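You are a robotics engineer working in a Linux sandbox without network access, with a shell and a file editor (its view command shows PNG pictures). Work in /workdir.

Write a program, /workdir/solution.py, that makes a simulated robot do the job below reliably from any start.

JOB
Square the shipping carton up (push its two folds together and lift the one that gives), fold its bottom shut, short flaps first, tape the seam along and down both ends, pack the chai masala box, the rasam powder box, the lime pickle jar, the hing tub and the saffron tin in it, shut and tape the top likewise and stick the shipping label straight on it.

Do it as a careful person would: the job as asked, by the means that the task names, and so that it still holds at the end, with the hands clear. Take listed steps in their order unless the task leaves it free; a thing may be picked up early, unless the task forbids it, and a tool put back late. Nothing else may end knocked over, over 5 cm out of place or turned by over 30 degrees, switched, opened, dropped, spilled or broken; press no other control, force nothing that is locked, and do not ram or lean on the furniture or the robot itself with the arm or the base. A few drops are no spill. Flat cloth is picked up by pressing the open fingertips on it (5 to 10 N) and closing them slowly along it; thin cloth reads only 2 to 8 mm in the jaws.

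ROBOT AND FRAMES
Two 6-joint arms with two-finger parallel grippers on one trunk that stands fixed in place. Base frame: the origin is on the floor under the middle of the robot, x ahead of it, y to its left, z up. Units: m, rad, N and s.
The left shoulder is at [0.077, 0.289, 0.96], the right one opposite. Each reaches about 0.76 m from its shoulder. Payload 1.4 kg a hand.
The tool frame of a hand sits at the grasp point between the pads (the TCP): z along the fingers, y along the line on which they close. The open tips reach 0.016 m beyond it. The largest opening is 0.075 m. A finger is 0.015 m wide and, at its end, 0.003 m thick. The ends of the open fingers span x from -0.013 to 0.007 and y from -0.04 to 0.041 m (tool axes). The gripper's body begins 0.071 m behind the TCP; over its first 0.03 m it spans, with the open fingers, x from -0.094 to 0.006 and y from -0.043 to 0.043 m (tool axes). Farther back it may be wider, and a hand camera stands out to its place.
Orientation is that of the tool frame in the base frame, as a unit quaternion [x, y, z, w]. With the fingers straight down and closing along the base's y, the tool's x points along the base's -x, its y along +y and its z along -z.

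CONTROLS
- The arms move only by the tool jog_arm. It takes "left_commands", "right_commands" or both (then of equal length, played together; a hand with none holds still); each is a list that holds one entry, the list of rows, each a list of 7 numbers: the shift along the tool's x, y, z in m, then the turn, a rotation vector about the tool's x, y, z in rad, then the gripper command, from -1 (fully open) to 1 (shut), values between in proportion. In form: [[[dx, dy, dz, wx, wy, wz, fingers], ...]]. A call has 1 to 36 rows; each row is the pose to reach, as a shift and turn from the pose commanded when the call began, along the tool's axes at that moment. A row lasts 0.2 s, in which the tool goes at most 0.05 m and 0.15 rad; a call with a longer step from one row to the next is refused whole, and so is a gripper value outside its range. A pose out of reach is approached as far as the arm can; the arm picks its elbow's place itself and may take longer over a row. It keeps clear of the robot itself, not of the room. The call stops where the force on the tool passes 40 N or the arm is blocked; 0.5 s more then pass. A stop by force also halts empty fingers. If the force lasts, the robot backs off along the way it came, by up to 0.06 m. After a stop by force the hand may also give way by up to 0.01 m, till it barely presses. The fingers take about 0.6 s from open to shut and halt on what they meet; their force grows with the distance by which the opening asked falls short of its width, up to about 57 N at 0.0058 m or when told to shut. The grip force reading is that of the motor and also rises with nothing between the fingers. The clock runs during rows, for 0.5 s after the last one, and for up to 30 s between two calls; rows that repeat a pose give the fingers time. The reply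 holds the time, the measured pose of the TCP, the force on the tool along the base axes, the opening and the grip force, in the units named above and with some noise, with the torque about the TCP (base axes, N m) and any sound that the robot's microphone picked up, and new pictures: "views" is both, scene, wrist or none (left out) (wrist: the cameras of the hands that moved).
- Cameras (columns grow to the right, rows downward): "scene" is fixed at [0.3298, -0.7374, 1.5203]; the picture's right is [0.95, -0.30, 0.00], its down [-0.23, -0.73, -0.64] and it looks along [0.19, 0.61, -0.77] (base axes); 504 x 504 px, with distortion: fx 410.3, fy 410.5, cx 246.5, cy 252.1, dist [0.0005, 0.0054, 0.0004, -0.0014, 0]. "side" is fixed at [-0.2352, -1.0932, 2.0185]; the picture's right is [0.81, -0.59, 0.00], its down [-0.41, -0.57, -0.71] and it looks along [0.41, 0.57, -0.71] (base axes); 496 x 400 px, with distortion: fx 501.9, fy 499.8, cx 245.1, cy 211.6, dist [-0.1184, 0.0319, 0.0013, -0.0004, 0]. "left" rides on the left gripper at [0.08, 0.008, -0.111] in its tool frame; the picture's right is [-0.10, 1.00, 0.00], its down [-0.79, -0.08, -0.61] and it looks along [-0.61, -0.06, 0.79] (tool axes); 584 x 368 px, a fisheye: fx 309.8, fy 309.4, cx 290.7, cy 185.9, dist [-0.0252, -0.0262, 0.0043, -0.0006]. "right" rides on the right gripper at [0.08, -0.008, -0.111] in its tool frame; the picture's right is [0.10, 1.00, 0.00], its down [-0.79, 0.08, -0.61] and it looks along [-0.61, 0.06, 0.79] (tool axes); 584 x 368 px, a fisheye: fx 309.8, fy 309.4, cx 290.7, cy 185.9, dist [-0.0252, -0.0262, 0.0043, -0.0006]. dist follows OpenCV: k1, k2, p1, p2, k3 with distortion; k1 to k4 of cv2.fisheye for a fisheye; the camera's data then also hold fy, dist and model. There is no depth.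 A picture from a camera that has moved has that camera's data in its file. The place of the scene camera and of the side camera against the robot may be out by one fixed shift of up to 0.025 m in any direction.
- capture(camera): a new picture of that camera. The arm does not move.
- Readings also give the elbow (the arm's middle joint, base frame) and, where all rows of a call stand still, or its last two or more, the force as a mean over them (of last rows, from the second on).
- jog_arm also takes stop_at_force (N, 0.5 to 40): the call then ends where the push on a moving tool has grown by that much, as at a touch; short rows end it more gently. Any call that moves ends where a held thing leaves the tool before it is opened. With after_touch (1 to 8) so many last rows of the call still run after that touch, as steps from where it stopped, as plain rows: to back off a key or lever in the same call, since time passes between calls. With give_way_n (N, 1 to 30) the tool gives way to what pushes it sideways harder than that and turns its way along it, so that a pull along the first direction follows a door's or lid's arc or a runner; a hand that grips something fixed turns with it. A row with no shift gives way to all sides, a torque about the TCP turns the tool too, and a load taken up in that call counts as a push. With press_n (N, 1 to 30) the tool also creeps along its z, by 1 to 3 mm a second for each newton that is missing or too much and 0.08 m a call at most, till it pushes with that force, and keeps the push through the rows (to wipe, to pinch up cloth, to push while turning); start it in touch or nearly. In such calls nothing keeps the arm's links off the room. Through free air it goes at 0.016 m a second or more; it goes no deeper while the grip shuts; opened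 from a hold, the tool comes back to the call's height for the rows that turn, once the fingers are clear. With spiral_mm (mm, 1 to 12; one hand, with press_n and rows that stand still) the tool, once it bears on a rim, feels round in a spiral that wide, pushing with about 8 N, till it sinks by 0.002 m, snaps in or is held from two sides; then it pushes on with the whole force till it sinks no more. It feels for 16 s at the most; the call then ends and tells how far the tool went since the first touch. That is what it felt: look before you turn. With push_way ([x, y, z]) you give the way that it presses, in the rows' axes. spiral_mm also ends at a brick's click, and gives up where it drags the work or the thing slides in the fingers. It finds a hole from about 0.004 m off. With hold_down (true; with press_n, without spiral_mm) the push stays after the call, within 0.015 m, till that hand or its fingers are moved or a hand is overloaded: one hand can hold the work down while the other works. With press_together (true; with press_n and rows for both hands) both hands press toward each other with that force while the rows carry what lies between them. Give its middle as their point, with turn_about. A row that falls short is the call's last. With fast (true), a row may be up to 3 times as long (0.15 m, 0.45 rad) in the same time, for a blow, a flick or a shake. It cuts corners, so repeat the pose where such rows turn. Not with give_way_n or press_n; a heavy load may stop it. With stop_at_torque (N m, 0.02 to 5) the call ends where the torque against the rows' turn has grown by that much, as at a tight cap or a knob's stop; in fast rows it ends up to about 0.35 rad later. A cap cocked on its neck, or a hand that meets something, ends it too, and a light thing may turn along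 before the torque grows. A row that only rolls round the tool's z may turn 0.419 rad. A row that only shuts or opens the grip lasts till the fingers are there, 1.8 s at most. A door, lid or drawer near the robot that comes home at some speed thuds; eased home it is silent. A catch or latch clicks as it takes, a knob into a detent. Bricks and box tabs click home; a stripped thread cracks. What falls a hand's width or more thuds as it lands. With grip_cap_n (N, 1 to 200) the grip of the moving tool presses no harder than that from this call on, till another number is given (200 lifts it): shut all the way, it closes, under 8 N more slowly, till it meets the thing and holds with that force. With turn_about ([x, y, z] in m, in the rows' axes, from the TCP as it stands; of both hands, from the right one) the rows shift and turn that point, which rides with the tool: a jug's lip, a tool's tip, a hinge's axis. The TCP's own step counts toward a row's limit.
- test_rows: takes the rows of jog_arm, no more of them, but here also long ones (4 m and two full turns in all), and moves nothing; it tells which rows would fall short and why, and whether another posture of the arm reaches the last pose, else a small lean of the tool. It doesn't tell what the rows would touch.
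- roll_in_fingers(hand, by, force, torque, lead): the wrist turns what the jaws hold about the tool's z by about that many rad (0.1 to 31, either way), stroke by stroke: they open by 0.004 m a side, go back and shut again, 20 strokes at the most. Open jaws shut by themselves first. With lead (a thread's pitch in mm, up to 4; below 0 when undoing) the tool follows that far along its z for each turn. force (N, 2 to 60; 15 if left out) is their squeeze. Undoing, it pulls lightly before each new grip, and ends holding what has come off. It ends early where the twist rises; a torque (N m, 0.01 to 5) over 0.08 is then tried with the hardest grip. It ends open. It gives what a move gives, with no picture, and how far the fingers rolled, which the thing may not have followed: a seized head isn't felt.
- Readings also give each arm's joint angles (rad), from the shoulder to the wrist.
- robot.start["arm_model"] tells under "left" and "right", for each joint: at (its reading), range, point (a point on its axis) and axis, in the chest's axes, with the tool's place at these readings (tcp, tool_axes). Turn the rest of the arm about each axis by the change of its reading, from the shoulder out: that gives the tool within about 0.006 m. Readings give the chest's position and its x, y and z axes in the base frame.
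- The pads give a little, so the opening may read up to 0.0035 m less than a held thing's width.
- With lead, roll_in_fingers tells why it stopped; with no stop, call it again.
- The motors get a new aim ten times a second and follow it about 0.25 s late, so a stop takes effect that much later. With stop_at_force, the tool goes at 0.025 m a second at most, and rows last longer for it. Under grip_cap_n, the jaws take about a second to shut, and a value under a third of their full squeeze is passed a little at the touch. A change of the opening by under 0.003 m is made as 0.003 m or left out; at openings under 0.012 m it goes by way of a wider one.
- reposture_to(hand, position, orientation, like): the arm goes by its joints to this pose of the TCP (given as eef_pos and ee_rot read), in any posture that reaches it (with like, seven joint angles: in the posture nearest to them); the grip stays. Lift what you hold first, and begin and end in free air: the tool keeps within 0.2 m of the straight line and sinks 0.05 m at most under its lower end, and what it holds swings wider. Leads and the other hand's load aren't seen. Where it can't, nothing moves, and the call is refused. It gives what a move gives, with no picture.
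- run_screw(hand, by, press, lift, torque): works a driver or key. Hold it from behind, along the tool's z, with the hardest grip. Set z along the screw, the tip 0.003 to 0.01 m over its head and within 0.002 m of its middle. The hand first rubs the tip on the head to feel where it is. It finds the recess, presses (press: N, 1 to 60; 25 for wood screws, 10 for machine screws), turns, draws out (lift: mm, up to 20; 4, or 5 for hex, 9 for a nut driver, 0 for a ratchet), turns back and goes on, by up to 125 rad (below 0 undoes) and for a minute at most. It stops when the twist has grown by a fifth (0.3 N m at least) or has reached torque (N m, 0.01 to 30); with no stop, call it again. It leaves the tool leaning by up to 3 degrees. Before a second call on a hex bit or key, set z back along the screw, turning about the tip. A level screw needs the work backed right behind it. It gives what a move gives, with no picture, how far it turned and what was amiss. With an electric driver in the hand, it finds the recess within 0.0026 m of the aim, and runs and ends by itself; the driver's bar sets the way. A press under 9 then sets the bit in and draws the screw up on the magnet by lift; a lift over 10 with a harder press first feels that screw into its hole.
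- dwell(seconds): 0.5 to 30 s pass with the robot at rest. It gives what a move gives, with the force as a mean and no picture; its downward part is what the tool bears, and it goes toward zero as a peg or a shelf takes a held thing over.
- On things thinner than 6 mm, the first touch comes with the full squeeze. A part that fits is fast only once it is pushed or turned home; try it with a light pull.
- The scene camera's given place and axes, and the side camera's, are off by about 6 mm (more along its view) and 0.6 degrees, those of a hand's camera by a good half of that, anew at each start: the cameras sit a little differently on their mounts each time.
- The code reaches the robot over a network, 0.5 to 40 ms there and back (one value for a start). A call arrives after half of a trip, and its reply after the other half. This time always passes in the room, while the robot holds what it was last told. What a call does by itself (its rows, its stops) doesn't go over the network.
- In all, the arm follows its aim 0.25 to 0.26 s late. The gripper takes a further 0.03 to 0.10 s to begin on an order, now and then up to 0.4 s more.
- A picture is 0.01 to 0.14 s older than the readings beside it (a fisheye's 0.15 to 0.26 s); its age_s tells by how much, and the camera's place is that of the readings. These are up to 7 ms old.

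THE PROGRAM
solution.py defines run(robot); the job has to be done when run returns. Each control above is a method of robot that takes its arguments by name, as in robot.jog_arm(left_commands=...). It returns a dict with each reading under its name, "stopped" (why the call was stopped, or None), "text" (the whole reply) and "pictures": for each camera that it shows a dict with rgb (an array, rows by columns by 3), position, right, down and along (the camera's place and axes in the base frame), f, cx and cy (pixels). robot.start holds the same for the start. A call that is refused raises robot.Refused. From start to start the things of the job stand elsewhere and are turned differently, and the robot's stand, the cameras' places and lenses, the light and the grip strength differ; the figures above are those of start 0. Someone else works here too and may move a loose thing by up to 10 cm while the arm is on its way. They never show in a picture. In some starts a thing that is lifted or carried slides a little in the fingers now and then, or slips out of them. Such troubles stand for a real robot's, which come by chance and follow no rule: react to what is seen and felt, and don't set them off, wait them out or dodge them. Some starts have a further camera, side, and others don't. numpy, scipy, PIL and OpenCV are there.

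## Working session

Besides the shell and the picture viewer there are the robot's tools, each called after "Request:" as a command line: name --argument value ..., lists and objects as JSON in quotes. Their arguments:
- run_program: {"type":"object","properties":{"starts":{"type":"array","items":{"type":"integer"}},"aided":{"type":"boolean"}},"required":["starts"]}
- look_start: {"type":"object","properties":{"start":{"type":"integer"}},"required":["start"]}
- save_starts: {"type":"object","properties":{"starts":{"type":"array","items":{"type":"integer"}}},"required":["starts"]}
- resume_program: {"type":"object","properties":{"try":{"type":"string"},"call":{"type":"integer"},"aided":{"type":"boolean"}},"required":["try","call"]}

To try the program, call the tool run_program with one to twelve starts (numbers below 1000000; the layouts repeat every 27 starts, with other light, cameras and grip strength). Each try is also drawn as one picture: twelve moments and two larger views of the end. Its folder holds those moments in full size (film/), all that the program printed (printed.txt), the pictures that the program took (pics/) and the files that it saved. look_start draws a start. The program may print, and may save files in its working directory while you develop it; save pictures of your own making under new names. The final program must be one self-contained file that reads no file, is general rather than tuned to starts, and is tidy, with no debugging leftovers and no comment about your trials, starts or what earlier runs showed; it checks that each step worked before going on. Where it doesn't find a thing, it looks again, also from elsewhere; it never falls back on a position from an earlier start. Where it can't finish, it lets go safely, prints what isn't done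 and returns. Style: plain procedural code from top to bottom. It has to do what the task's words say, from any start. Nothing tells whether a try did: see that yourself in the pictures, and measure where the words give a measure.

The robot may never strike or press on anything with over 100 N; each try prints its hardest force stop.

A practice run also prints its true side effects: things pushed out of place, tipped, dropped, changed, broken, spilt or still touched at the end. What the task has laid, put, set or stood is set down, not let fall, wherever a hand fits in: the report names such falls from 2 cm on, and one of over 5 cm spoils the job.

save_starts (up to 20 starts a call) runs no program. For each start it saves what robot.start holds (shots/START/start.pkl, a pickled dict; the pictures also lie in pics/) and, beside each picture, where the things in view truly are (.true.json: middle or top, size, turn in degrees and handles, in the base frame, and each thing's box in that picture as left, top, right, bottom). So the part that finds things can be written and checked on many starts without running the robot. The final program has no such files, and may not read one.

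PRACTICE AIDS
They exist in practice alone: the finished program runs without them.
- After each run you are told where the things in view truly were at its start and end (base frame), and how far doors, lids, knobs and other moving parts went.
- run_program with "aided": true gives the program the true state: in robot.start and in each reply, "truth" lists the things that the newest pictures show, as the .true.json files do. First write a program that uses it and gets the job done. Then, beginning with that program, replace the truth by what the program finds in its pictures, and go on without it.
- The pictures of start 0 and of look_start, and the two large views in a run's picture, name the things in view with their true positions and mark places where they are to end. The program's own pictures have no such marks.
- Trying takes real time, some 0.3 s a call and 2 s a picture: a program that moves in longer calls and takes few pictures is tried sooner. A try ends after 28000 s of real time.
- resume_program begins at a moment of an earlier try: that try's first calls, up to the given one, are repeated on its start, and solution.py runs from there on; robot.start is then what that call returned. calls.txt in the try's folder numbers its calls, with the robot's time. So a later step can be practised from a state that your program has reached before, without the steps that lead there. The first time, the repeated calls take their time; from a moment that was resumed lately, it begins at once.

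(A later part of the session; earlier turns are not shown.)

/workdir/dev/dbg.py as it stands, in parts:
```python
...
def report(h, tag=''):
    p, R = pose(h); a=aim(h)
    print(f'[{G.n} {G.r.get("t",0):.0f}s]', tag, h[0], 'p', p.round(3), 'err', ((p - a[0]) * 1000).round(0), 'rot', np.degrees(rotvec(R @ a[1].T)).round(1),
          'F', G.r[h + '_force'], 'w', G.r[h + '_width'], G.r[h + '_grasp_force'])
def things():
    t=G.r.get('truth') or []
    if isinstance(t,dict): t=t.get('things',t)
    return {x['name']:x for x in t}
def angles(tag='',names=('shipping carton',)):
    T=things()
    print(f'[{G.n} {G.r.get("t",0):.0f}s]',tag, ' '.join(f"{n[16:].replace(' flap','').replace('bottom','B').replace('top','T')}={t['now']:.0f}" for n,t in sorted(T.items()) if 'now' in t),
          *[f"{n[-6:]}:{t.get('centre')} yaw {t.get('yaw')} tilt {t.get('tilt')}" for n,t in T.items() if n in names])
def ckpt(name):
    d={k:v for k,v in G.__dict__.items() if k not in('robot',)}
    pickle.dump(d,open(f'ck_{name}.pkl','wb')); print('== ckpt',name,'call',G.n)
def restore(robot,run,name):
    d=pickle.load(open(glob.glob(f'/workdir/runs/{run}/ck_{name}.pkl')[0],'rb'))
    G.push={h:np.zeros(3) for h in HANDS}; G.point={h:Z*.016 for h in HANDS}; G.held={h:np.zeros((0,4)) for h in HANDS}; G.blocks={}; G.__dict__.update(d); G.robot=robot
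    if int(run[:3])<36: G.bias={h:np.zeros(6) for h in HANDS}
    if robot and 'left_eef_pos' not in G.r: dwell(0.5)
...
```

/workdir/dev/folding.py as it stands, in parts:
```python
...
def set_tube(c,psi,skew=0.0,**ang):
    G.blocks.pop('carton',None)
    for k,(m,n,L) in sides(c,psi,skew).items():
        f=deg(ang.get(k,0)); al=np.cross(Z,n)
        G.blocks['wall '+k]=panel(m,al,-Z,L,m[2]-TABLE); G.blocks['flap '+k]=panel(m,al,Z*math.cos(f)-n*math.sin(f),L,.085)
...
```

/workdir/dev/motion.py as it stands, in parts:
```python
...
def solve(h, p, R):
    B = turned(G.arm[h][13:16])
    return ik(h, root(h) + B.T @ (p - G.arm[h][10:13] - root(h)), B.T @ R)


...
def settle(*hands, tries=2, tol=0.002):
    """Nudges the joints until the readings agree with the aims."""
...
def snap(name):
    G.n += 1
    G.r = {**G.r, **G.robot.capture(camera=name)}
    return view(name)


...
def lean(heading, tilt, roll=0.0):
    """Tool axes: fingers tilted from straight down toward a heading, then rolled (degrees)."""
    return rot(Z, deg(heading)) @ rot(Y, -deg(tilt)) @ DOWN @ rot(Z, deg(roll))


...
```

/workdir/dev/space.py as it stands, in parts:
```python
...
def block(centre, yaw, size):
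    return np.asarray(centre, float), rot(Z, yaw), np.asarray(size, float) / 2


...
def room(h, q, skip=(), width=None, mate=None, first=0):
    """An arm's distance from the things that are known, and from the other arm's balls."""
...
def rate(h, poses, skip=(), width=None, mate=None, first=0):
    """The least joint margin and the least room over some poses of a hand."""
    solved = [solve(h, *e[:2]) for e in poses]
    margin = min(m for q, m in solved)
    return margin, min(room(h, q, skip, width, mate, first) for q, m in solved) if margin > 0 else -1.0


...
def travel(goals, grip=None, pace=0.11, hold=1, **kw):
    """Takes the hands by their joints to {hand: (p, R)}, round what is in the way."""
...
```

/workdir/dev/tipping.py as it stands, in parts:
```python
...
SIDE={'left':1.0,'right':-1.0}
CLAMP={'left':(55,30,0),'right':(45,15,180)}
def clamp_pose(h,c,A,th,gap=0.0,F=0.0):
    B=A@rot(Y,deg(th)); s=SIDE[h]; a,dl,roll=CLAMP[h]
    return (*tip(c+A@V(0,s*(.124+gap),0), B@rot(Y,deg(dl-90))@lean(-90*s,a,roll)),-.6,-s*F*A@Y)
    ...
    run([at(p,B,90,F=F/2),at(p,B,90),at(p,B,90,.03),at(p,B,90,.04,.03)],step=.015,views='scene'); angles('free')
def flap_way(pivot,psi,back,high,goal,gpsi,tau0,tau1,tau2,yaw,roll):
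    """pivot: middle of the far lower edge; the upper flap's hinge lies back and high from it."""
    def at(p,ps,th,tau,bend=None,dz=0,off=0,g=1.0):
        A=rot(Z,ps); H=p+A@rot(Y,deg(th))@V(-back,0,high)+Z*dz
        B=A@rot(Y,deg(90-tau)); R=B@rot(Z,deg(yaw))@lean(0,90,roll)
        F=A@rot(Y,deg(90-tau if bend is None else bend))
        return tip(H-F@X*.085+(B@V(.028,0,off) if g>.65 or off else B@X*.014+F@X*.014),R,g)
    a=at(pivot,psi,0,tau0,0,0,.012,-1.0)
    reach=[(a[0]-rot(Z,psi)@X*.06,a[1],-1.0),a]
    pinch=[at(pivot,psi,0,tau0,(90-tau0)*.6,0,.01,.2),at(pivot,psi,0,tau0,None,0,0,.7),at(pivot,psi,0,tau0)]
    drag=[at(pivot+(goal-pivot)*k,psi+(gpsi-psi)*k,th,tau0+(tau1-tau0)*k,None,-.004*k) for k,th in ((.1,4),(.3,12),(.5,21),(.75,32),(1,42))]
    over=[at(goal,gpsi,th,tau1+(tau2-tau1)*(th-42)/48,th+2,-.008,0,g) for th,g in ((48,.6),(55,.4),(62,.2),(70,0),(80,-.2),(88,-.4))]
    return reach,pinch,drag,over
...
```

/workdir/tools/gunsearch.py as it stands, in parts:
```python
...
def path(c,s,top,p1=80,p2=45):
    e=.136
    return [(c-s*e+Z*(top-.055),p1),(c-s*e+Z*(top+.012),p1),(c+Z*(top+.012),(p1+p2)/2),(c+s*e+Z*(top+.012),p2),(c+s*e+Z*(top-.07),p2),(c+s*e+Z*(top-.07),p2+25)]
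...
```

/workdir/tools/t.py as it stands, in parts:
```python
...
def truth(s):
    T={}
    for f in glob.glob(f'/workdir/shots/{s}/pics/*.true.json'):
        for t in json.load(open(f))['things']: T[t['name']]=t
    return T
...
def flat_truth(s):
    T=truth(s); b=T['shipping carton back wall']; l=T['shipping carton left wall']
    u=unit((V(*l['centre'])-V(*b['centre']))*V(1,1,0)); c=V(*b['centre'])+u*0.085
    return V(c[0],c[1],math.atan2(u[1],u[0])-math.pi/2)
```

View /workdir/runs/065_start5/film.png

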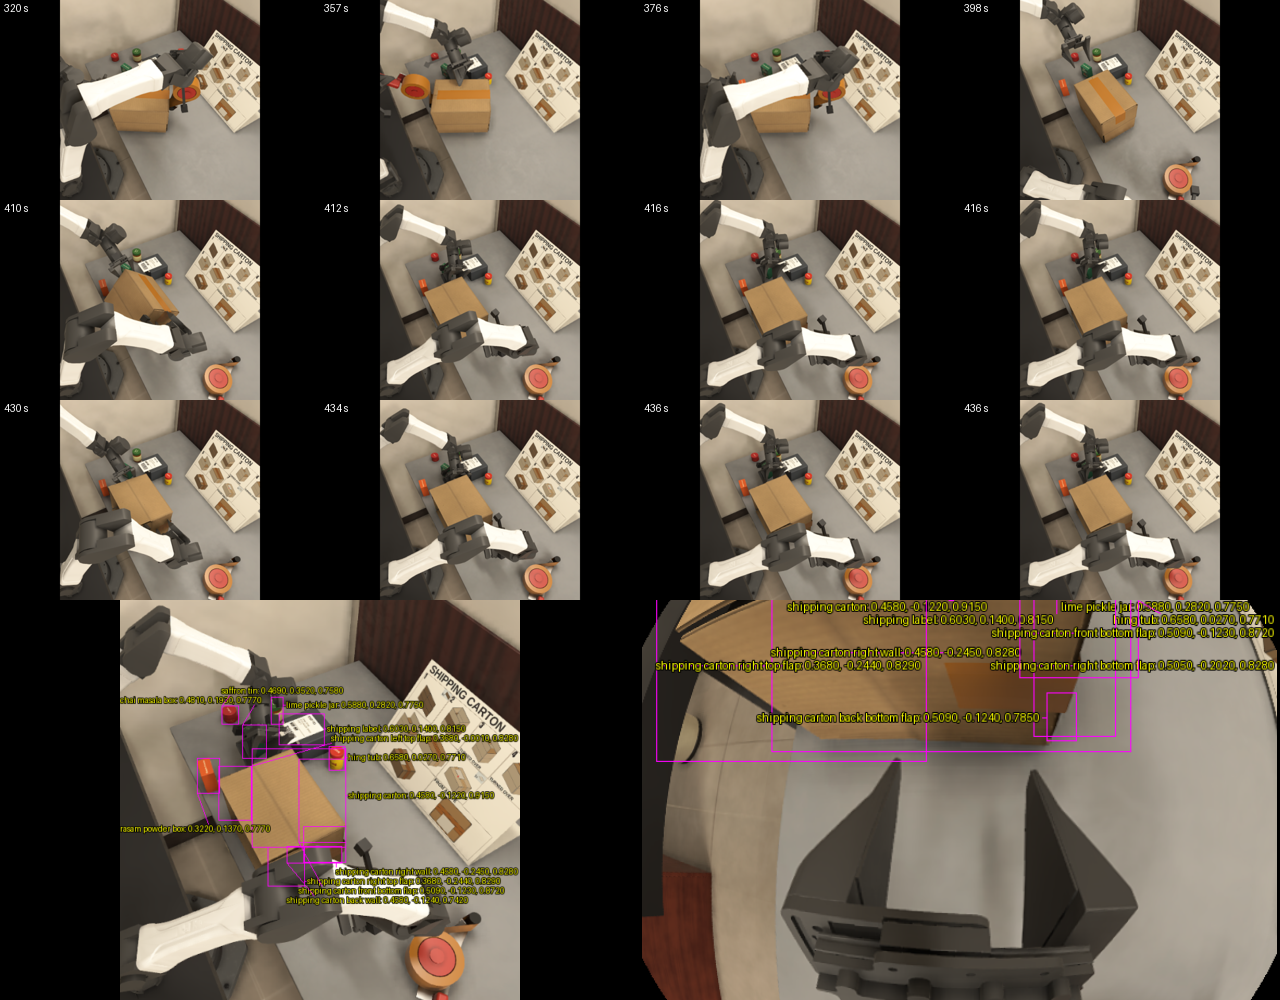

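```bash
cd /workdir && python3 - <<'EOF'
s=open('/workdir/dev/tipping.py').read()
a=s.index('def clamp_pose'); b=s.index('def flap_way')
s=s[:a]+'''def clamp_pose(h,c,A,th,gap=0.0,F=0.0,g=0.0):
    B=A@rot(Y,deg(th)); s=SIDE[h]; a,dl,roll=CLAMP[h]
    return (*tip(c+A@V(0,s*(.124+gap),0), B@rot(Y,deg(dl-90))@lean(-90*s,a,roll)),g,-s*F*A@Y)
def tip_over(c,psi,far,low,o,goal,gpsi,F=12,t0=15,t1=80,g=0.0):
    A=rot(Z,psi)
    at=lambda c,A,th,gap=0.0,up=0,F=0: {h:clamp_pose(h,c+Z*up+A@rot(Y,deg(th))@o,A,t0+(t1-t0)*th/90,gap,F,g) for h in HANDS}
    def run(S,**kw): go({h:[s[h] for s in S] for h in HANDS},**kw)
    S=[]
    for th in (0,15,30,45,60,75,90):
        k=th/90; B=rot(Z,psi+(gpsi-psi)*k)
        p=c+(V(*goal,0)-c)*k; p[2]=TABLE+far*math.sin(deg(th))+low*math.cos(deg(th))+.006
        S.append(at(p,B,th,F=F))
    for h in HANDS: print(h,[np.round(rate(h,[s[h]],[n for n in G.blocks if n[:4] in('wall','flap','cart')]),3).tolist() for s in [at(c,A,0,.03)]+S])
    travel(at(c,A,0,.03),grip=g); settle(*HANDS)
    run([at(c,A,0,0),at(c,A,0,F=F/2),at(c,A,0,F=F),at(c,A,0,F=F)],step=.008,views='scene'); angles('clamped')
    for h in HANDS: report(h)
    for i in (0,2,4): run(S[i+1:i+3],step=.012,turn=.07,views='scene'); angles(str(i*15+30))
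    for h in HANDS: report(h)
    p[2]-=.012
    run([at(p,B,90,F=F)]*2,step=.006,views='scene'); angles('down')
    run([at(p,B,90,F=F/2),at(p,B,90),at(p,B,90,.03),at(p,B,90,.04,.03)],step=.015,views='scene'); angles('free')
'''+s[b:]
open('/workdir/dev/tipping.py','w').write(s)
EOF
cat > solution.py <<'EOF'
import sys; sys.path.insert(0, '/workdir/dev')
from taping import *
def centre():
    T={}
    for n in ('side','scene'): snap(n); T.update(things())
    l,r=(V(*T[f'shipping carton {n} wall']['centre']) for n in HANDS); c=(l+r)/2; psi=math.atan(-(l-r)[0]/(l-r)[1]); print(c,psi)
    return c,psi
def run(robot):
    restore(robot,'062_start5','down'); c,psi=G.box; set_tube(c,psi,0,left=90,right=90,far=90,near=90)
    tip_over(c-Z*.051,psi,.087,.136,V(-.045,0,-.02),(.45,-.13),0); c,psi=centre()
    for n in [n for n in G.blocks if n[:5] in ('wall ','flap ')]: G.blocks.pop(n)
    G.blocks['carton']=block(c-X*.0425,psi,(.187,.244,.174)); ckpt('side')
    tip_over(c,psi,.055,.087,V(-.035,0,.045),(.43,-.14),0); G.box=centre(); ckpt('up')
EOF
```

```text
(no output)
```

Request:
resume_program --try "062_start5" --call 169 --aided true

```text
start 5: the program ran to its end; ended at 432 s after 22 calls; force stops 0; side effects: none; picture: runs/066_start5/film.png
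truly, at the start (base frame, m): shipping carton middle [0.478, -0.105, 0.742], turned -90.0 degrees; chai masala box middle [0.479, 0.19, 0.777], turned -68.0 degrees; shipping carton inside top [0.433, -0.105, 0.828], turned -90.0 degrees; rasam powder box middle [0.333, 0.112, 0.777], turned 81.0 degrees; lime pickle jar middle [0.588, 0.282, 0.775], turned -138.0 degrees; hing tub middle [0.658, 0.027, 0.771], turned -71.0 degrees; saffron tin middle [0.469, 0.352, 0.758], turned 96.0 degrees; shipping label middle [0.603, 0.14, 0.815], turned -90.0 degrees; shipping carton left bottom flap middle [0.388, -0.07, 0.749], turned to 0.0 degrees (shut 90.0, open 0.0); shipping carton front bottom flap middle [0.384, -0.105, 0.742], turned to 0.0 degrees (shut 90.0, open 0.0); shipping carton left wall middle [0.478, -0.07, 0.749], turned to 2.0 degrees (shut 90.0, open 0.0); shipping carton back bottom flap middle [0.384, -0.275, 0.752], turned to 0.0 degrees (shut 90.0, open 0.0); shipping carton right bottom flap middle [0.388, -0.31, 0.745], turned to -0.0 degrees (shut 90.0, open 0.0); shipping carton back wall middle [0.478, -0.275, 0.752], turned to 178.0 degrees (shut 90.0, open 0.0); label feeder middle [0.629, 0.14, 0.777], turned -90.0 degrees; shipping carton left top flap middle [0.568, -0.07, 0.749], turned to 0.0 degrees (shut 90.0, open 0.0)
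truly, at the end (base frame, m): shipping carton middle [0.427, -0.132, 0.876], turned -90.0 degrees; chai masala box middle [0.479, 0.191, 0.777], turned -68.0 degrees; shipping carton inside top [0.513, -0.133, 0.921], turned -90.0 degrees; rasam powder box middle [0.322, 0.137, 0.777], turned 82.0 degrees; lime pickle jar middle [0.588, 0.282, 0.775], turned -138.0 degrees; hing tub middle [0.658, 0.027, 0.771], turned -71.0 degrees; saffron tin middle [0.469, 0.352, 0.758], turned 96.0 degrees; shipping label middle [0.603, 0.14, 0.815], turned -90.0 degrees; shipping carton right wall middle [0.512, -0.255, 0.876], turned to 89.5 degrees (shut 90.0, open 0.0); shipping carton left wall middle [0.515, -0.012, 0.876], turned to 89.5 degrees (shut 90.0, open 0.0); shipping carton left top flap middle [0.515, -0.011, 0.787], turned to -0.4 degrees (shut 90.0, open 0.0); shipping carton right top flap middle [0.512, -0.255, 0.787], turned to 0.9 degrees (shut 90.0, open 0.0); shipping carton right bottom flap middle [0.513, -0.212, 0.923], turned to 89.8 degrees (shut 90.0, open 0.0); shipping carton left bottom flap middle [0.514, -0.055, 0.923], turned to 89.8 degrees (shut 90.0, open 0.0); shipping carton front bottom flap middle [0.47, -0.132, 0.927], turned to 90.1 degrees (shut 90.0, open 0.0); shipping carton front top flap middle [0.426, -0.132, 0.783], turned to -1.0 degrees (shut 90.0, open 0.0)
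truly, parts that move: shipping carton left bottom flap turns from 90 (shut) to 0 (open) degrees: 0 at the start, 0 to 89.9 on the way, 89.8 at the end; shipping carton front bottom flap turns from 90 (shut) to 0 (open) degrees: 0 at the start, 0 to 90.2 on the way, 90.1 at the end; shipping carton left wall turns from 90 (shut) to 0 (open) degrees: 2 at the start, 2 to 89.5 on the way, 89.5 at the end; shipping carton back bottom flap turns from 90 (shut) to 0 (open) degrees: 0 at the start, 0 to 90.2 on the way, 90 at the end; shipping carton right bottom flap turns from 90 (shut) to 0 (open) degrees: -0 at the start, -0 to 89.9 on the way, 89.8 at the end; shipping carton back wall turns from 90 (shut) to 0 (open) degrees: 178 at the start, 90.5 to 178 on the way, 90.5 at the end; shipping carton left top flap turns from 90 (shut) to 0 (open) degrees: 0 at the start, -0.8 to 0 on the way, -0.4 at the end; shipping carton right wall turns from 90 (shut) to 0 (open) degrees: 89.5 at the start, 89.5 to 89.5 on the way, 89.5 at the end
=0 right wall=90 carton:[0.388, -0.125, 0.952] yaw -89.0 tilt 127
[176 413s] 90 front B=90 front T=1 left B=90 left T=-1 left wall=90 right B=90 right T=1 right wall=90 carton:[0.414, -0.126, 0.952] yaw -90.0 tilt 133
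[176 413s]  l p [0.429 0.011 0.912] err [-5.  4. 25.] rot [-3.4  1.2  0.1] F [-7.9, 12.1, 4.0] w 0.0378 0.1
[176 413s]  r p [ 0.442 -0.262  0.927] err [11.  3. 38.] rot [ 5.5 -3.6 -2. ] F [-4.0, -12.4, 5.0] w 0.0378 0.1
[177 414s] down front B=90 front T=1 left B=90 left T=-0 left wall=90 right B=90 right T=1 right wall=90 carton:[0.41, -0.125, 0.951] yaw -90.0 tilt 132
[178 416s] free back B=90 front B=90 left B=90 left T=-0 left wall=90 right B=90 right T=1 right wall=90 carton:[0.327, -0.113, 0.876] yaw -94.0 tilt 90
[ 0.414 -0.12   0.876] -0.07363710529996546
== ckpt side call 180
left [[0.55, 0.103], [0.533, 0.061], [0.743, 0.077], [0.853, 0.081], [0.776, 0.076], [0.699, 0.063], [0.624, 0.041], [0.551, 0.014]]
right [[0.396, 0.128], [0.302, 0.099], [0.515, 0.125], [0.59, 0.138], [0.652, 0.141], [0.71, 0.133], [0.519, 0.111], [0.307, 0.077]]
[184 424s] clamped back B=90 front B=90 left B=90 left T=-0 left wall=90 right B=90 right T=1 right wall=90 carton:[0.334, -0.118, 0.876] yaw -91.0 tilt 90
[184 424s]  l p [0.381 0.019 0.931] err [-2. -1.  3.] rot [ 0.  -0.5 -0. ] F [-2.0, 14.9, 1.7] w 0.0381 0.1
[184 424s]  r p [ 0.369 -0.254  0.935] err [10. -3.  8.] rot [-0.6 -3.5 -0.7] F [1.1, -13.5, -1.3] w 0.0378 0.1
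[185 426s] 30 back B=90 front B=90 left B=90 left T=-0 left wall=90 right B=90 right T=1 right wall=90 carton:[0.364, -0.134, 0.876] yaw -88.0 tilt 90
[186 427s] 60 back B=90 front B=90 left B=90 left T=-0 left wall=90 right B=90 right T=1 right wall=90 carton:[0.399, -0.135, 0.876] yaw -91.0 tilt 90
[187 429s] 90 back B=90 front B=90 left B=90 left T=-0 left wall=90 right B=90 right T=1 right wall=90 carton:[0.43, -0.138, 0.876] yaw -91.0 tilt 90
[187 429s]  l p [ 0.487 -0.004  0.888] err [ 9. -1. 43.] rot [-7.6 -2.2 -0.3] F [-6.7, 12.8, 6.6] w 0.0381 0.8
[187 429s]  r p [ 0.488 -0.274  0.894] err [12.  1. 47.] rot [ 6.1 -2.9 -2.3] F [-8.3, -10.3, 7.0] w 0.0378 0.1
[188 430s] down back B=90 front B=90 left B=90 left T=-0 left wall=90 right B=90 right T=1 right wall=90 carton:[0.427, -0.137, 0.876] yaw -91.0 tilt 90
[189 432s] free front B=90 front T=-1 left B=90 left T=-0 left wall=90 right B=90 right T=1 right wall=90 carton:[0.427, -0.132, 0.876] yaw -90.0 tilt 90
[ 0.5135 -0.1335  0.876 ] -0.0123450518442245
== ckpt up call 191
```

```bash
cd /workdir && cat > solution.py <<'EOF'
import sys; sys.path.insert(0, '/workdir/dev')
from taping import *
def centre():
    T={}
    for n in ('side','scene'): snap(n); T.update(things())
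    l,r=(V(*T[f'shipping carton {n} wall']['centre']) for n in HANDS); c=(l+r)/2; psi=math.atan(-(l-r)[0]/(l-r)[1]); print(c,psi)
    return c,psi
def run(robot):
    restore(robot,'062_start5','down'); c,psi=G.box; set_tube(c,psi,0,left=90,right=90,far=90,near=90)
    A=rot(Z,psi); P=c-Z*.051+A@V(-.012,0,-.036); F=10
    at=lambda p,A,th,gap=0.0,F=0: {h:clamp_pose(h,p,A,th,gap,F,1.0) for h in HANDS}
    def run(S,tag,**kw):
        go({h:[s[h] for s in S] for h in HANDS},views='scene',**kw); angles(tag)
        for h in HANDS: report(h)
    travel(at(P,A,0,.03),grip=1.0); settle(*HANDS)
    run([at(P,A,0,.004),at(P,A,0,.004,2),at(P,A,0,.004,F/2),at(P,A,0,.004,F),at(P,A,0,.004,F)],'clamped',step=.008)
    A=np.eye(3); Q=lambda x,z: V(x,-.13,TABLE+z)
    run([at(Q(.43,.14),A,0,.004,F)],'up',step=.008)
    run([at(Q(.43,.175),A,0,.004,F)]*6,'lifted',step=.008)
    run([at(Q(.43,.175),A,45,.004,F)]*3,'45',step=.008)
    run([at(Q(.43,.175),A,85,.004,F)]*3,'85',step=.008)
    run([at(Q(.43,.13),A,85,.004,F),at(Q(.45,.11),A,85,.004,F),at(Q(.45,.085),A,85,.004,F)],'down',step=.008)
    run([at(Q(.45,.085),A,85,.004,F/2),at(Q(.45,.085),A,85,.004),at(Q(.45,.1),A,85,.035)],'free',step=.008)
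    G.box=centre(); ckpt('up')
EOF
```

```text
(no output)
```

Request:
resume_program --try "062_start5" --call 169 --aided true

```text
start 5: the program ran to its end; ended at 424 s after 12 calls; force stops 0; side effects: none; picture: runs/067_start5/film.png
truly, at the start (base frame, m): shipping carton middle [0.478, -0.105, 0.742], turned -90.0 degrees; chai masala box middle [0.479, 0.19, 0.777], turned -68.0 degrees; shipping carton inside top [0.433, -0.105, 0.828], turned -90.0 degrees; rasam powder box middle [0.333, 0.112, 0.777], turned 81.0 degrees; lime pickle jar middle [0.588, 0.282, 0.775], turned -138.0 degrees; hing tub middle [0.658, 0.027, 0.771], turned -71.0 degrees; saffron tin middle [0.469, 0.352, 0.758], turned 96.0 degrees; shipping label middle [0.603, 0.14, 0.815], turned -90.0 degrees; shipping carton left bottom flap middle [0.388, -0.07, 0.749], turned to 0.0 degrees (shut 90.0, open 0.0); shipping carton front bottom flap middle [0.384, -0.105, 0.742], turned to 0.0 degrees (shut 90.0, open 0.0); shipping carton left wall middle [0.478, -0.07, 0.749], turned to 2.0 degrees (shut 90.0, open 0.0); shipping carton back bottom flap middle [0.384, -0.275, 0.752], turned to 0.0 degrees (shut 90.0, open 0.0); shipping carton right bottom flap middle [0.388, -0.31, 0.745], turned to -0.0 degrees (shut 90.0, open 0.0); shipping carton back wall middle [0.478, -0.275, 0.752], turned to 178.0 degrees (shut 90.0, open 0.0); label feeder middle [0.629, 0.14, 0.777], turned -90.0 degrees; shipping carton left top flap middle [0.568, -0.07, 0.749], turned to 0.0 degrees (shut 90.0, open 0.0)
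truly, at the end (base frame, m): shipping carton middle [0.495, -0.12, 0.792], turned -86.0 degrees; chai masala box middle [0.479, 0.19, 0.777], turned -68.0 degrees; shipping carton inside top [0.408, -0.125, 0.748], turned -86.0 degrees; rasam powder box middle [0.322, 0.137, 0.777], turned 82.0 degrees; lime pickle jar middle [0.588, 0.282, 0.775], turned -138.0 degrees; hing tub middle [0.658, 0.027, 0.771], turned -71.0 degrees; saffron tin middle [0.469, 0.352, 0.758], turned 96.0 degrees; shipping label middle [0.603, 0.14, 0.815], turned -90.0 degrees; shipping carton right top flap middle [0.415, -0.247, 0.882], turned to 0.5 degrees (shut 90.0, open 0.0); shipping carton left top flap middle [0.4, -0.004, 0.882], turned to -0.0 degrees (shut 90.0, open 0.0); shipping carton left wall middle [0.4, -0.004, 0.792], turned to 89.5 degrees (shut 90.0, open 0.0); shipping carton right wall middle [0.415, -0.248, 0.792], turned to 89.5 degrees (shut 90.0, open 0.0); shipping carton left bottom flap middle [0.403, -0.047, 0.745], turned to 89.8 degrees (shut 90.0, open 0.0); shipping carton front top flap middle [0.494, -0.12, 0.886], turned to 0.7 degrees (shut 90.0, open 0.0); shipping carton front bottom flap middle [0.451, -0.123, 0.742], turned to 90.1 degrees (shut 90.0, open 0.0); shipping carton back top flap middle [0.321, -0.132, 0.886], turned to 0.2 degrees (shut 90.0, open 0.0)
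truly, parts that move: shipping carton left bottom flap turns from 90 (shut) to 0 (open) degrees: 0 at the start, 0 to 89.9 on the way, 89.8 at the end; shipping carton front bottom flap turns from 90 (shut) to 0 (open) degrees: 0 at the start, 0 to 90.2 on the way, 90.1 at the end; shipping carton left wall turns from 90 (shut) to 0 (open) degrees: 2 at the start, 2 to 89.5 on the way, 89.5 at the end; shipping carton back bottom flap turns from 90 (shut) to 0 (open) degrees: 0 at the start, 0 to 90.2 on the way, 90 at the end; shipping carton right bottom flap turns from 90 (shut) to 0 (open) degrees: -0 at the start, -0 to 89.9 on the way, 89.8 at the end; shipping carton back wall turns from 90 (shut) to 0 (open) degrees: 178 at the start, 90.5 to 178 on the way, 90.5 at the end; shipping carton left top flap turns from 90 (shut) to 0 (open) degrees: 0 at the start, 0 to 0 on the way, -0 at the end; shipping carton right wall turns from 90 (shut) to 0 (open) degrees: 89.5 at the start, 89.5 to 89.5 on the way, 89.5 at the end
 0.84 ] err [-8. -1. -4.] rot [ 0.4  1.2 -0.7] F [-4.0, 10.2, 1.8] w 0.0 45.5
[173 409s]  r p [ 0.439 -0.245  0.853] err [ 6.  8. 10.] rot [ 0.9 -1.9  1.4] F [2.1, -8.8, 1.4] w 0.0 44.0
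[174 411s] up front B=90 front T=1 left B=90 left T=-0 left wall=90 right B=90 right T=0 right wall=90 carton:[0.369, -0.135, 0.916] yaw -81.0 tilt 104
[174 411s]  l p [0.4   0.008 0.868] err [-22.  -3. -16.] rot [ 2.5  5.  -4.3] F [-2.0, 7.3, -4.5] w 0.0 44.9
[174 411s]  r p [ 0.428 -0.261  0.893] err [ 9.  8. 10.] rot [ 1.1 -2.3  1.1] F [3.4, -6.6, -3.8] w 0.0 43.3
[175 413s] lifted back B=90 front B=90 front T=1 left B=90 left T=-0 left wall=90 right B=90 right T=0 right wall=90 carton:[0.471, -0.12, 0.93] yaw -80.0 tilt 150
[175 413s]  l p [0.396 0.006 0.899] err [-26.  -6. -21.] rot [ 3.2  6.1 -5.2] F [-0.9, 7.5, -4.8] w 0.0 45.0
[175 413s]  r p [ 0.426 -0.263  0.928] err [ 7.  6. 10.] rot [ 1.5 -1.5  0.4] F [2.9, -5.8, -0.6] w 0.0 43.5
[176 416s] 45 back B=90 front B=90 front T=1 left B=90 left T=-0 left wall=90 right B=90 right T=0 right wall=90 carton:[0.479, -0.119, 0.923] yaw -85.0 tilt 135
[176 416s]  l p [0.406 0.012 0.914] err [-22.   1. -10.] rot [ 1.7  4.7 -2.1] F [-6.6, 8.3, -2.4] w 0.0 44.7
[176 416s]  r p [ 0.427 -0.26   0.941] err [ 3.  9. 16.] rot [ 3.1 -1.2  0.7] F [-3.0, -4.6, 0.4] w 0.0 43.4
[177 418s] 85 front B=90 front T=1 left B=90 left T=-0 left wall=90 right B=90 right T=0 right wall=90 carton:[0.488, -0.122, 0.914] yaw -87.0 tilt 127
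[177 418s]  l p [0.42  0.012 0.911] err [-14.   0. -12.] rot [ 1.5  2.6 -0.8] F [-9.1, 7.7, -2.9] w 0.0 45.1
[177 418s]  r p [ 0.438 -0.26   0.945] err [ 6.  9. 18.] rot [ 3.2 -1.6 -0.2] F [-6.6, -5.2, 0.0] w 0.0 43.0
[178 422s] down back B=90 front B=90 front T=1 left B=90 left T=-0 left wall=90 right B=90 right T=0 right wall=90 carton:[0.494, -0.122, 0.794] yaw -86.0 tilt 90
[178 422s]  l p [0.435 0.012 0.832] err [-19.   1.  -1.] rot [-0.5  2.9 -0.9] F [-0.8, 5.4, 2.8] w 0.0 44.6
[178 422s]  r p [ 0.465 -0.259  0.854] err [13. 11. 18.] rot [ 3.  -2.7 -0.2] F [0.4, -7.3, 2.2] w 0.0 43.3
[179 424s] free front B=90 front T=1 left B=90 left T=-0 left wall=90 right B=90 right T=0 right wall=90 carton:[0.495, -0.12, 0.792] yaw -86.0 tilt 90
[179 424s]  l p [0.442 0.054 0.844] err [-12.  12.  -4.] rot [1.6 3.4 1.1] F [3.8, -1.1, -2.9] w 0.0 45.0
[179 424s]  r p [ 0.462 -0.296  0.866] err [10.  4. 14.] rot [ 0.9 -2.5  0.1] F [-5.9, 3.2, 0.7] w 0.0 43.7
[ 0.4075 -0.126   0.792 ] 0.061398141812496636
== ckpt up call 181
```

View /workdir/runs/067_start5/film.png

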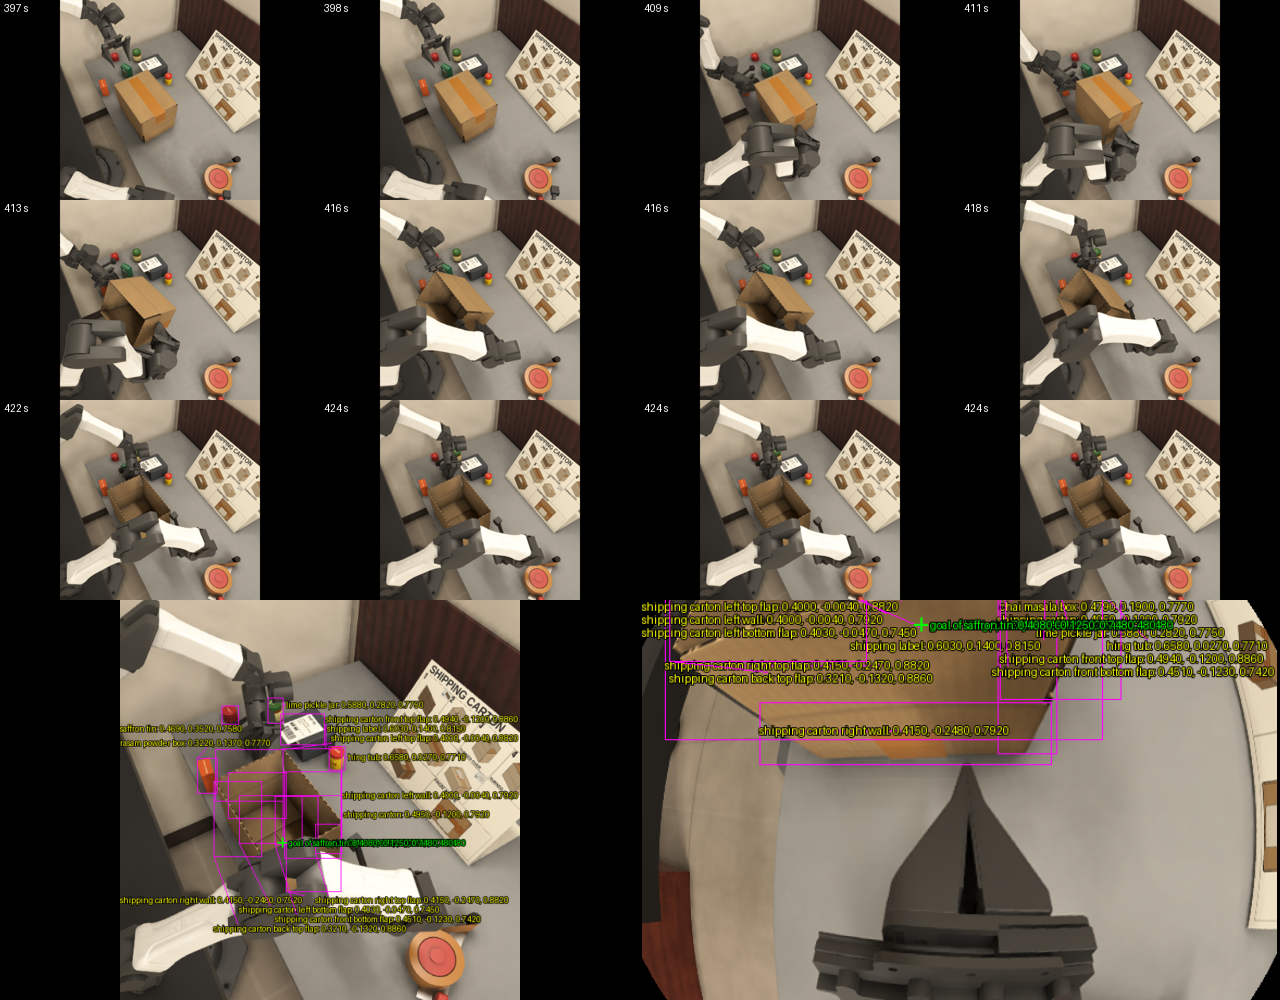

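```bash
cd /workdir && python3 tools/jl.py 170 179 left; python3 tools/jl.py 170 179 right; cat tools/jl.py
```

```text
170 l aim [0.429 0.038 0.841] cmd [0.423 0.044 0.827] read [0.415 0.061 0.825] push [0. 0. 0.] F [1.9, 0.6, 3.1] dq [ 0.02  0.1  -0.04 -0.13  0.    0.05]
171 l aim [0.429 0.038 0.841] cmd [0.428 0.022 0.832] read [0.415 0.047 0.821] push [0. 0. 0.] F [-1.5, 1.9, 3.6] dq [ 0.02  0.08 -0.08 -0.11 -0.02  0.05]
172 l aim [0.429 0.038 0.841] cmd [0.443 0.022 0.848] read [0.428 0.042 0.835] push [0. 0. 0.] F [-2.3, 0.5, -3.7] dq [ 0.01  0.05 -0.07 -0.07 -0.02  0.04]
173 l aim [0.43  0.012 0.841] cmd [ 0.417 -0.033  0.847] read [0.42  0.015 0.827] push [  0.7 -10.    0. ] F [-4.0, 10.2, 1.8] dq [ 0.05  0.07 -0.09 -0.1  -0.09  0.03]
174 l aim [ 0.434 -0.005  0.881] cmd [ 0.406 -0.055  0.912] read [ 0.408 -0.005  0.855] push [ -0. -10.   0.] F [-2.0, 7.3, -4.5] dq [ 0.04  0.01 -0.07 -0.15 -0.11  0.  ]
175 l aim [ 0.435 -0.005  0.916] cmd [ 0.404 -0.051  0.947] read [ 0.404 -0.006  0.885] push [  0. -10.   0.] F [-0.9, 7.5, -4.8] dq [ 0.04  0.   -0.05 -0.17 -0.1   0.01]
176 l aim [ 0.435 -0.005  0.916] cmd [ 0.413 -0.04   0.933] read [0.405 0.002 0.898] push [  0. -10.   0.] F [-6.6, 8.3, -2.4] dq [ 0.03  0.02 -0.04 -0.16 -0.13  0.03]
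177 l aim [ 0.435 -0.005  0.916] cmd [ 0.418 -0.035  0.932] read [0.411 0.002 0.901] push [  0. -10.   0.] F [-9.1, 7.7, -2.9] dq [ 0.03  0.02 -0.07 -0.07 -0.16  0.  ]
178 l aim [ 0.454 -0.005  0.825] cmd [ 0.437 -0.037  0.834] read [0.427 0.001 0.824] push [  0. -10.   0.] F [-0.8, 5.4, 2.8] dq [ 0.04  0.04 -0.06 -0.11 -0.13 -0.  ]
179 l aim [0.454 0.026 0.84 ] cmd [0.445 0.031 0.857] read [0.432 0.043 0.837] push [0. 0. 0.] F [3.8, -1.1, -2.9] dq [ 0.01 -0.02 -0.04 -0.02 -0.04 -0.02]
170 r aim [ 0.44  -0.269  0.836] cmd [ 0.448 -0.271  0.837] read [ 0.454 -0.269  0.853] push [0. 0. 0.] F [-3.0, -0.6, 3.4] dq [-0.01  0.01  0.    0.09  0.01 -0.08]
171 r aim [ 0.44  -0.269  0.836] cmd [ 0.437 -0.276  0.837] read [ 0.448 -0.272  0.849] push [0. 0. 0.] F [1.8, 0.9, -2.5] dq [-0.02 -0.03  0.02  0.17  0.01 -0.14]
172 r aim [ 0.44  -0.269  0.836] cmd [ 0.43  -0.276  0.829] read [ 0.442 -0.271  0.838] push [0. 0. 0.] F [2.4, 1.4, -4.0] dq [-0.03 -0.04  0.02  0.16  0.02 -0.13]
173 r aim [ 0.438 -0.243  0.836] cmd [ 0.416 -0.218  0.834] read [ 0.446 -0.236  0.851] push [-0.7 10.   0. ] F [2.1, -8.8, 1.4] dq [ 0.02  0.01  0.04  0.11 -0.05 -0.08]
174 r aim [ 0.424 -0.26   0.876] cmd [ 0.408 -0.242  0.884] read [ 0.435 -0.256  0.892] push [ 0. 10.  0.] F [3.4, -6.6, -3.8] dq [ 0.   -0.04  0.04  0.17 -0.06 -0.1 ]
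175 r aim [ 0.424 -0.26   0.911] cmd [ 0.41  -0.242  0.919] read [ 0.433 -0.258  0.926] push [ 0. 10.  0.] F [2.9, -5.8, -0.6] dq [ 0.01 -0.04  0.03  0.16 -0.06 -0.1 ]
176 r aim [ 0.424 -0.26   0.911] cmd [ 0.415 -0.235  0.915] read [ 0.431 -0.252  0.929] push [ 0. 10.  0.] F [-3.0, -4.6, 0.4] dq [ 0.04  0.03  0.01  0.06  0.01 -0.02]
177 r aim [ 0.424 -0.26   0.911] cmd [ 0.421 -0.235  0.918] read [ 0.434 -0.252  0.93 ] push [ 0. 10.  0.] F [-6.6, -5.2, 0.0] dq [0.04 0.03 0.03 0.03 0.01 0.03]
178 r aim [ 0.444 -0.26   0.821] cmd [ 0.443 -0.227  0.827] read [ 0.462 -0.25   0.84 ] push [ 0. 10.  0.] F [0.4, -7.3, 2.2] dq [ 0.03  0.03  0.07  0.   -0.04  0.02]
179 r aim [ 0.444 -0.291  0.836] cmd [ 0.443 -0.298  0.83 ] read [ 0.457 -0.291  0.851] push [0. 0. 0.] F [-5.9, 3.2, 0.7] dq [-0.02  0.04  0.02  0.    0.05 -0.01]
import sys,glob,os; sys.path.insert(0,'/workdir/dev')
from geo import *
d=max(glob.glob('/workdir/runs/*/'),key=os.path.getmtime) if not os.environ.get('RUN') else glob.glob('/workdir/runs/'+os.environ['RUN']+'*/')[0]
a,b=int(sys.argv[1]),int(sys.argv[2])
for l in open(d+'joints.log'):
    n,h,q,way,qc,qr,push,load,F=eval(l)
    if a<=n<=b and (len(sys.argv)<4 or h==sys.argv[3]):
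        t=lambda q:(fk(h,q)[0]+fk(h,q)[1][:,2]*.016).round(3)
        print(n,h[0],'aim',t(q),'cmd',t(qc),'read',t(qr),'push',np.round(push,1),'F',F,'dq',(np.array(qc)-qr).round(2))
```

```bash
cd /workdir
cat > tools/s1.py <<'EOF'
import sys; sys.path.insert(0,'/workdir/dev'); sys.path.insert(0,'/workdir/tools')
from taping import *
import t as T
for s in range(27):
    tr=T.truth(s)
    out=[]
    for n in ('chai masala box','rasam powder box','lime pickle jar','hing tub','saffron tin','shipping label'):
        x=tr.get(n); out.append('%s(%.2f,%5.2f)'%(n[:4],*x['centre'][:2]) if x else n[:4]+'   none     ')
    print('%2d'%s,*out,np.round(T.flat_truth(s),2))
EOF
python3 tools/s1.py; cat tools/t.py
```

```text
 0 chai(0.56, 0.28) rasa(0.38, 0.16) lime(0.53, 0.02) hing(0.45, 0.17) saff(0.57, 0.16) ship(0.65, 0.09) [ 0.53 -0.24  0.  ]
 1 chai(0.36,-0.05) rasa(0.43, 0.23) lime(0.51, 0.03) hing(0.43, 0.07) saff(0.46, 0.15) ship(0.60, 0.05) [ 0.54 -0.26 -0.03]
 2 chai(0.43, 0.08) rasa(0.42, 0.26) lime(0.55, 0.10) hing(0.41, 0.17) saff(0.60, 0.26) ship(0.69, 0.11) [ 0.52 -0.2   0.07]
 3 chai(0.33, 0.05) rasa(0.36, 0.28) lime(0.36, 0.15) hing(0.52, 0.26) saff(0.45, 0.04) ship(0.57, 0.09) [ 0.44 -0.26 -0.16]
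 4 chai(0.36, 0.27) rasa(0.45, 0.15) lime(0.37, 0.03) hing(0.32, 0.18) saff(0.50, 0.40) ship(0.59, 0.22) [ 0.49 -0.17 -0.23]
 5 chai(0.48, 0.19) rasa(0.33, 0.11) lime(0.59, 0.28) hing(0.66, 0.03) saff(0.47, 0.35) ship(0.60, 0.14) [ 0.48 -0.19  0.  ]
 6 chai(0.54, 0.25) rasa(0.42, 0.09) lime(0.72,-0.01) hing(0.40, 0.21) saff(0.64, 0.26) ship(0.68, 0.14) [ 0.5  -0.22  0.32]
 7 chai(0.36, 0.02) rasa(0.56, 0.20) lime(0.42, 0.09) hing(0.39, 0.25) saff(0.40, 0.17) ship(0.63, 0.04) [ 0.44 -0.29 -0.03]
 8 chai(0.42, 0.13) rasa(0.32, 0.21) lime(0.40, 0.35) hing(0.45, 0.23) saff(0.49, 0.33) ship(0.58, 0.16) [ 0.45 -0.2   0.36]
 9 chai(0.41, 0.18) rasa(0.48, 0.27) lime(0.45, 0.01) hing(0.44, 0.09) saff(0.37, 0.25) ship(0.62, 0.09) [ 0.46 -0.29  0.15]
10 chai(0.31,-0.04) rasa(0.37, 0.30) lime(0.37, 0.05) hing(0.34, 0.14) saff(0.60, 0.19) ship(0.53, 0.06) [ 0.45 -0.27 -0.13]
11 chai(0.30, 0.03) rasa(0.47, 0.04) lime(0.43, 0.17) hing(0.31, 0.13) saff(0.63, 0.20) ship(0.57, 0.05) [ 0.44 -0.25 -0.23]
12 chai(0.40, 0.29) rasa(0.49, 0.31) lime(0.43, 0.17) hing(0.34, 0.12) saff(0.60, 0.32) ship(0.66, 0.14) [ 0.51 -0.08  1.48]
13 chai(0.43, 0.31) rasa(0.52, 0.06) lime(0.40, 0.07) hing(0.42, 0.39) saff(0.57, 0.36) ship(0.64, 0.15) [ 0.54 -0.13 -4.55]
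14 chai(0.51, 0.14) rasa(0.49, 0.22) lime(0.41, 0.30) hing(0.59, 0.34) saff(0.52, 0.30) ship(0.69, 0.14) [ 0.53 -0.21  0.37]
15 chai(0.48, 0.18) rasa(0.47, 0.10) lime(0.40, 0.28) hing(0.58, 0.13) saff(0.63, 0.29) ship(0.71, 0.06) [ 0.51 -0.19 -0.1 ]
16 chai(0.55, 0.21) rasa(0.29, 0.25) lime(0.27, 0.07) hing(0.36, 0.19) saff(0.41, 0.12) ship(0.55, 0.09) [ 0.39 -0.22 -0.06]
17 chai(0.36, 0.12) rasa(0.53, 0.30) lime(0.37, 0.04) hing(0.45, 0.10) saff(0.48, 0.19) ship(0.66, 0.09) [ 0.48 -0.24  0.4 ]
18 chai(0.39, 0.25) rasa(0.39, 0.02) lime(0.47, 0.00) hing(0.58, 0.17) saff(0.40, 0.17) ship(0.65, 0.09) [ 0.53 -0.24  0.  ]
19 chai(0.45, 0.14) rasa(0.45, 0.27) lime(0.43, 0.05) hing(0.60, 0.08) saff(0.55, 0.23) ship(0.70, 0.08) [ 0.49 -0.21  0.08]
20 chai(0.29, 0.21) rasa(0.42, 0.07) lime(0.46, 0.16) hing(0.30, 0.11) saff(0.66, 0.02) ship(0.57, 0.15) [ 0.47 -0.23  0.16]
21 chai(0.42, 0.24) rasa(0.53, 0.17) lime(0.46, 0.07) hing(0.35, 0.08) saff(0.57, 0.36) ship(0.65, 0.14) [ 0.49 -0.22 -0.  ]
22 chai(0.41, 0.26) rasa(0.39, 0.11) lime(0.47, 0.08) hing(0.51, 0.16) saff(0.59, 0.26) ship(0.67, 0.10) [ 0.51 -0.23 -0.42]
23 chai(0.46, 0.25) rasa(0.43, 0.15) lime(0.43, 0.05) hing(0.51, 0.14) saff(0.36,-0.07) ship(0.63, 0.05) [ 0.52 -0.23 -0.56]
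24 chai(0.34, 0.24) rasa(0.54, 0.35) lime(0.35, 0.32) hing(0.51, 0.02) saff(0.38, 0.10) ship(0.49, 0.17) [ 0.4  -0.23 -0.02]
25 chai(0.46, 0.05) rasa(0.40, 0.17) lime(0.51, 0.19) hing(0.54, 0.02) saff(0.44, 0.28) ship(0.70,-0.02) [ 0.52 -0.26  0.19]
26 chai(0.43, 0.14) rasa(0.56, 0.30) lime(0.48, 0.30) hing(0.52, 0.03) saff(0.63, 0.29) ship(0.68, 0.09) [ 0.54 -0.23  0.24]
import sys; sys.path.insert(0,'/workdir/dev')
from geo import *
import pickle,json,glob
def truth(s):
    T={}
    for f in glob.glob(f'/workdir/shots/{s}/pics/*.true.json'):
        for t in json.load(open(f))['things']: T[t['name']]=t
    return T
def start(s): return pickle.load(open(f'/workdir/shots/{s}/start.pkl','rb'))
def loadcam(f):
    f=f.replace('.png','')
    d=json.load(open(f+'.json')); d['rgb']=cv2.imread(f+'.png')[...,::-1].copy(); return cam_of(d)
def big(cam,s=2): return cv2.resize(cam['rgb'][...,::-1],None,fx=s,fy=s,interpolation=cv2.INTER_CUBIC)
def line(im,cam,a,b,col=(0,255,0),s=2,n=12):
    P=np.linspace(a,b,n); px=(project(cam,P)+0.5)*s-0.5
    cv2.polylines(im,[np.round(px*8).astype(np.int32)],False,col,1,cv2.LINE_AA,3)
def poly(im,cam,P,col=(0,255,0),s=2):
    for i in range(len(P)): line(im,cam,P[i],P[(i+1)%len(P)],col,s)
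def grid(ims,cols):
    h=max(i.shape[0] for i in ims); w=max(i.shape[1] for i in ims)
    M=np.zeros(((len(ims)+cols-1)//cols*h,cols*w,3),np.uint8)
    for k,i in enumerate(ims): M[k//cols*h:k//cols*h+i.shape[0],k%cols*w:k%cols*w+i.shape[1]]=i
    return M
def flat_truth(s):
    T=truth(s); b=T['shipping carton back wall']; l=T['shipping carton left wall']
    u=unit((V(*l['centre'])-V(*b['centre']))*V(1,1,0)); c=V(*b['centre'])+u*0.085
    return V(c[0],c[1],math.atan2(u[1],u[0])-math.pi/2)
```

```bash
cd /workdir && cat > tools/s1.py <<'EOF'
import sys; sys.path.insert(0,'/workdir/dev')
from taping import *
restore(None,'067_start5','up'); G.blocks={'table':G.blocks['table']}
for c in ((.44,-.14),(.42,-.10),(.41,-.03)):
  c=V(*c,.843); set_tube(c,0)
  for zg,w in ((.058,.064),(.026,.058)):
    print(c,zg)
    for v in (.045,0,-.045):
        row=[]
        for u in (.08,.04,0,-.04,-.08):
            ok={}
            for hd in range(-180,180,15):
                for t in range(-40,50,10):
                    R=lean(hd,t); p=V(c[0]+v,c[1]+u,.748+zg)
                    q,m=solve('left',p,R)
                    if m<.15: continue
                    r=room('left',q,('table',),w)
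                    if r>.006: ok.setdefault(t,[]).append(hd)
            row.append(','.join(str(t) for t in sorted(ok)))
        print('   ',*['%-24s'%r for r in row])
EOF
python3 tools/s1.py
```

```text
[ 0.44  -0.14   0.843] 0.058
                                                                                                                                
                                                                                                                                
                                                                                                                                
[ 0.44  -0.14   0.843] 0.026
                                                                                                                                
                                                                                                                                
                                                                                                                                
[ 0.42  -0.1    0.843] 0.058
                                                                                                                                
    10                                                                         30                       40                      
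                                                                                                                                
[ 0.42  -0.1    0.843] 0.026
                                                                                                                                
                                                                               30                       40                      
                                                                                                                                
[ 0.41  -0.03   0.843] 0.058
                                                                                                                                
    10                                                0                        20,30                    40                      
                                                                                                                                
[ 0.41  -0.03   0.843] 0.026
                                                                                                                                
                                                      0                        20,30                    40                      
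                                                                                                                                
```

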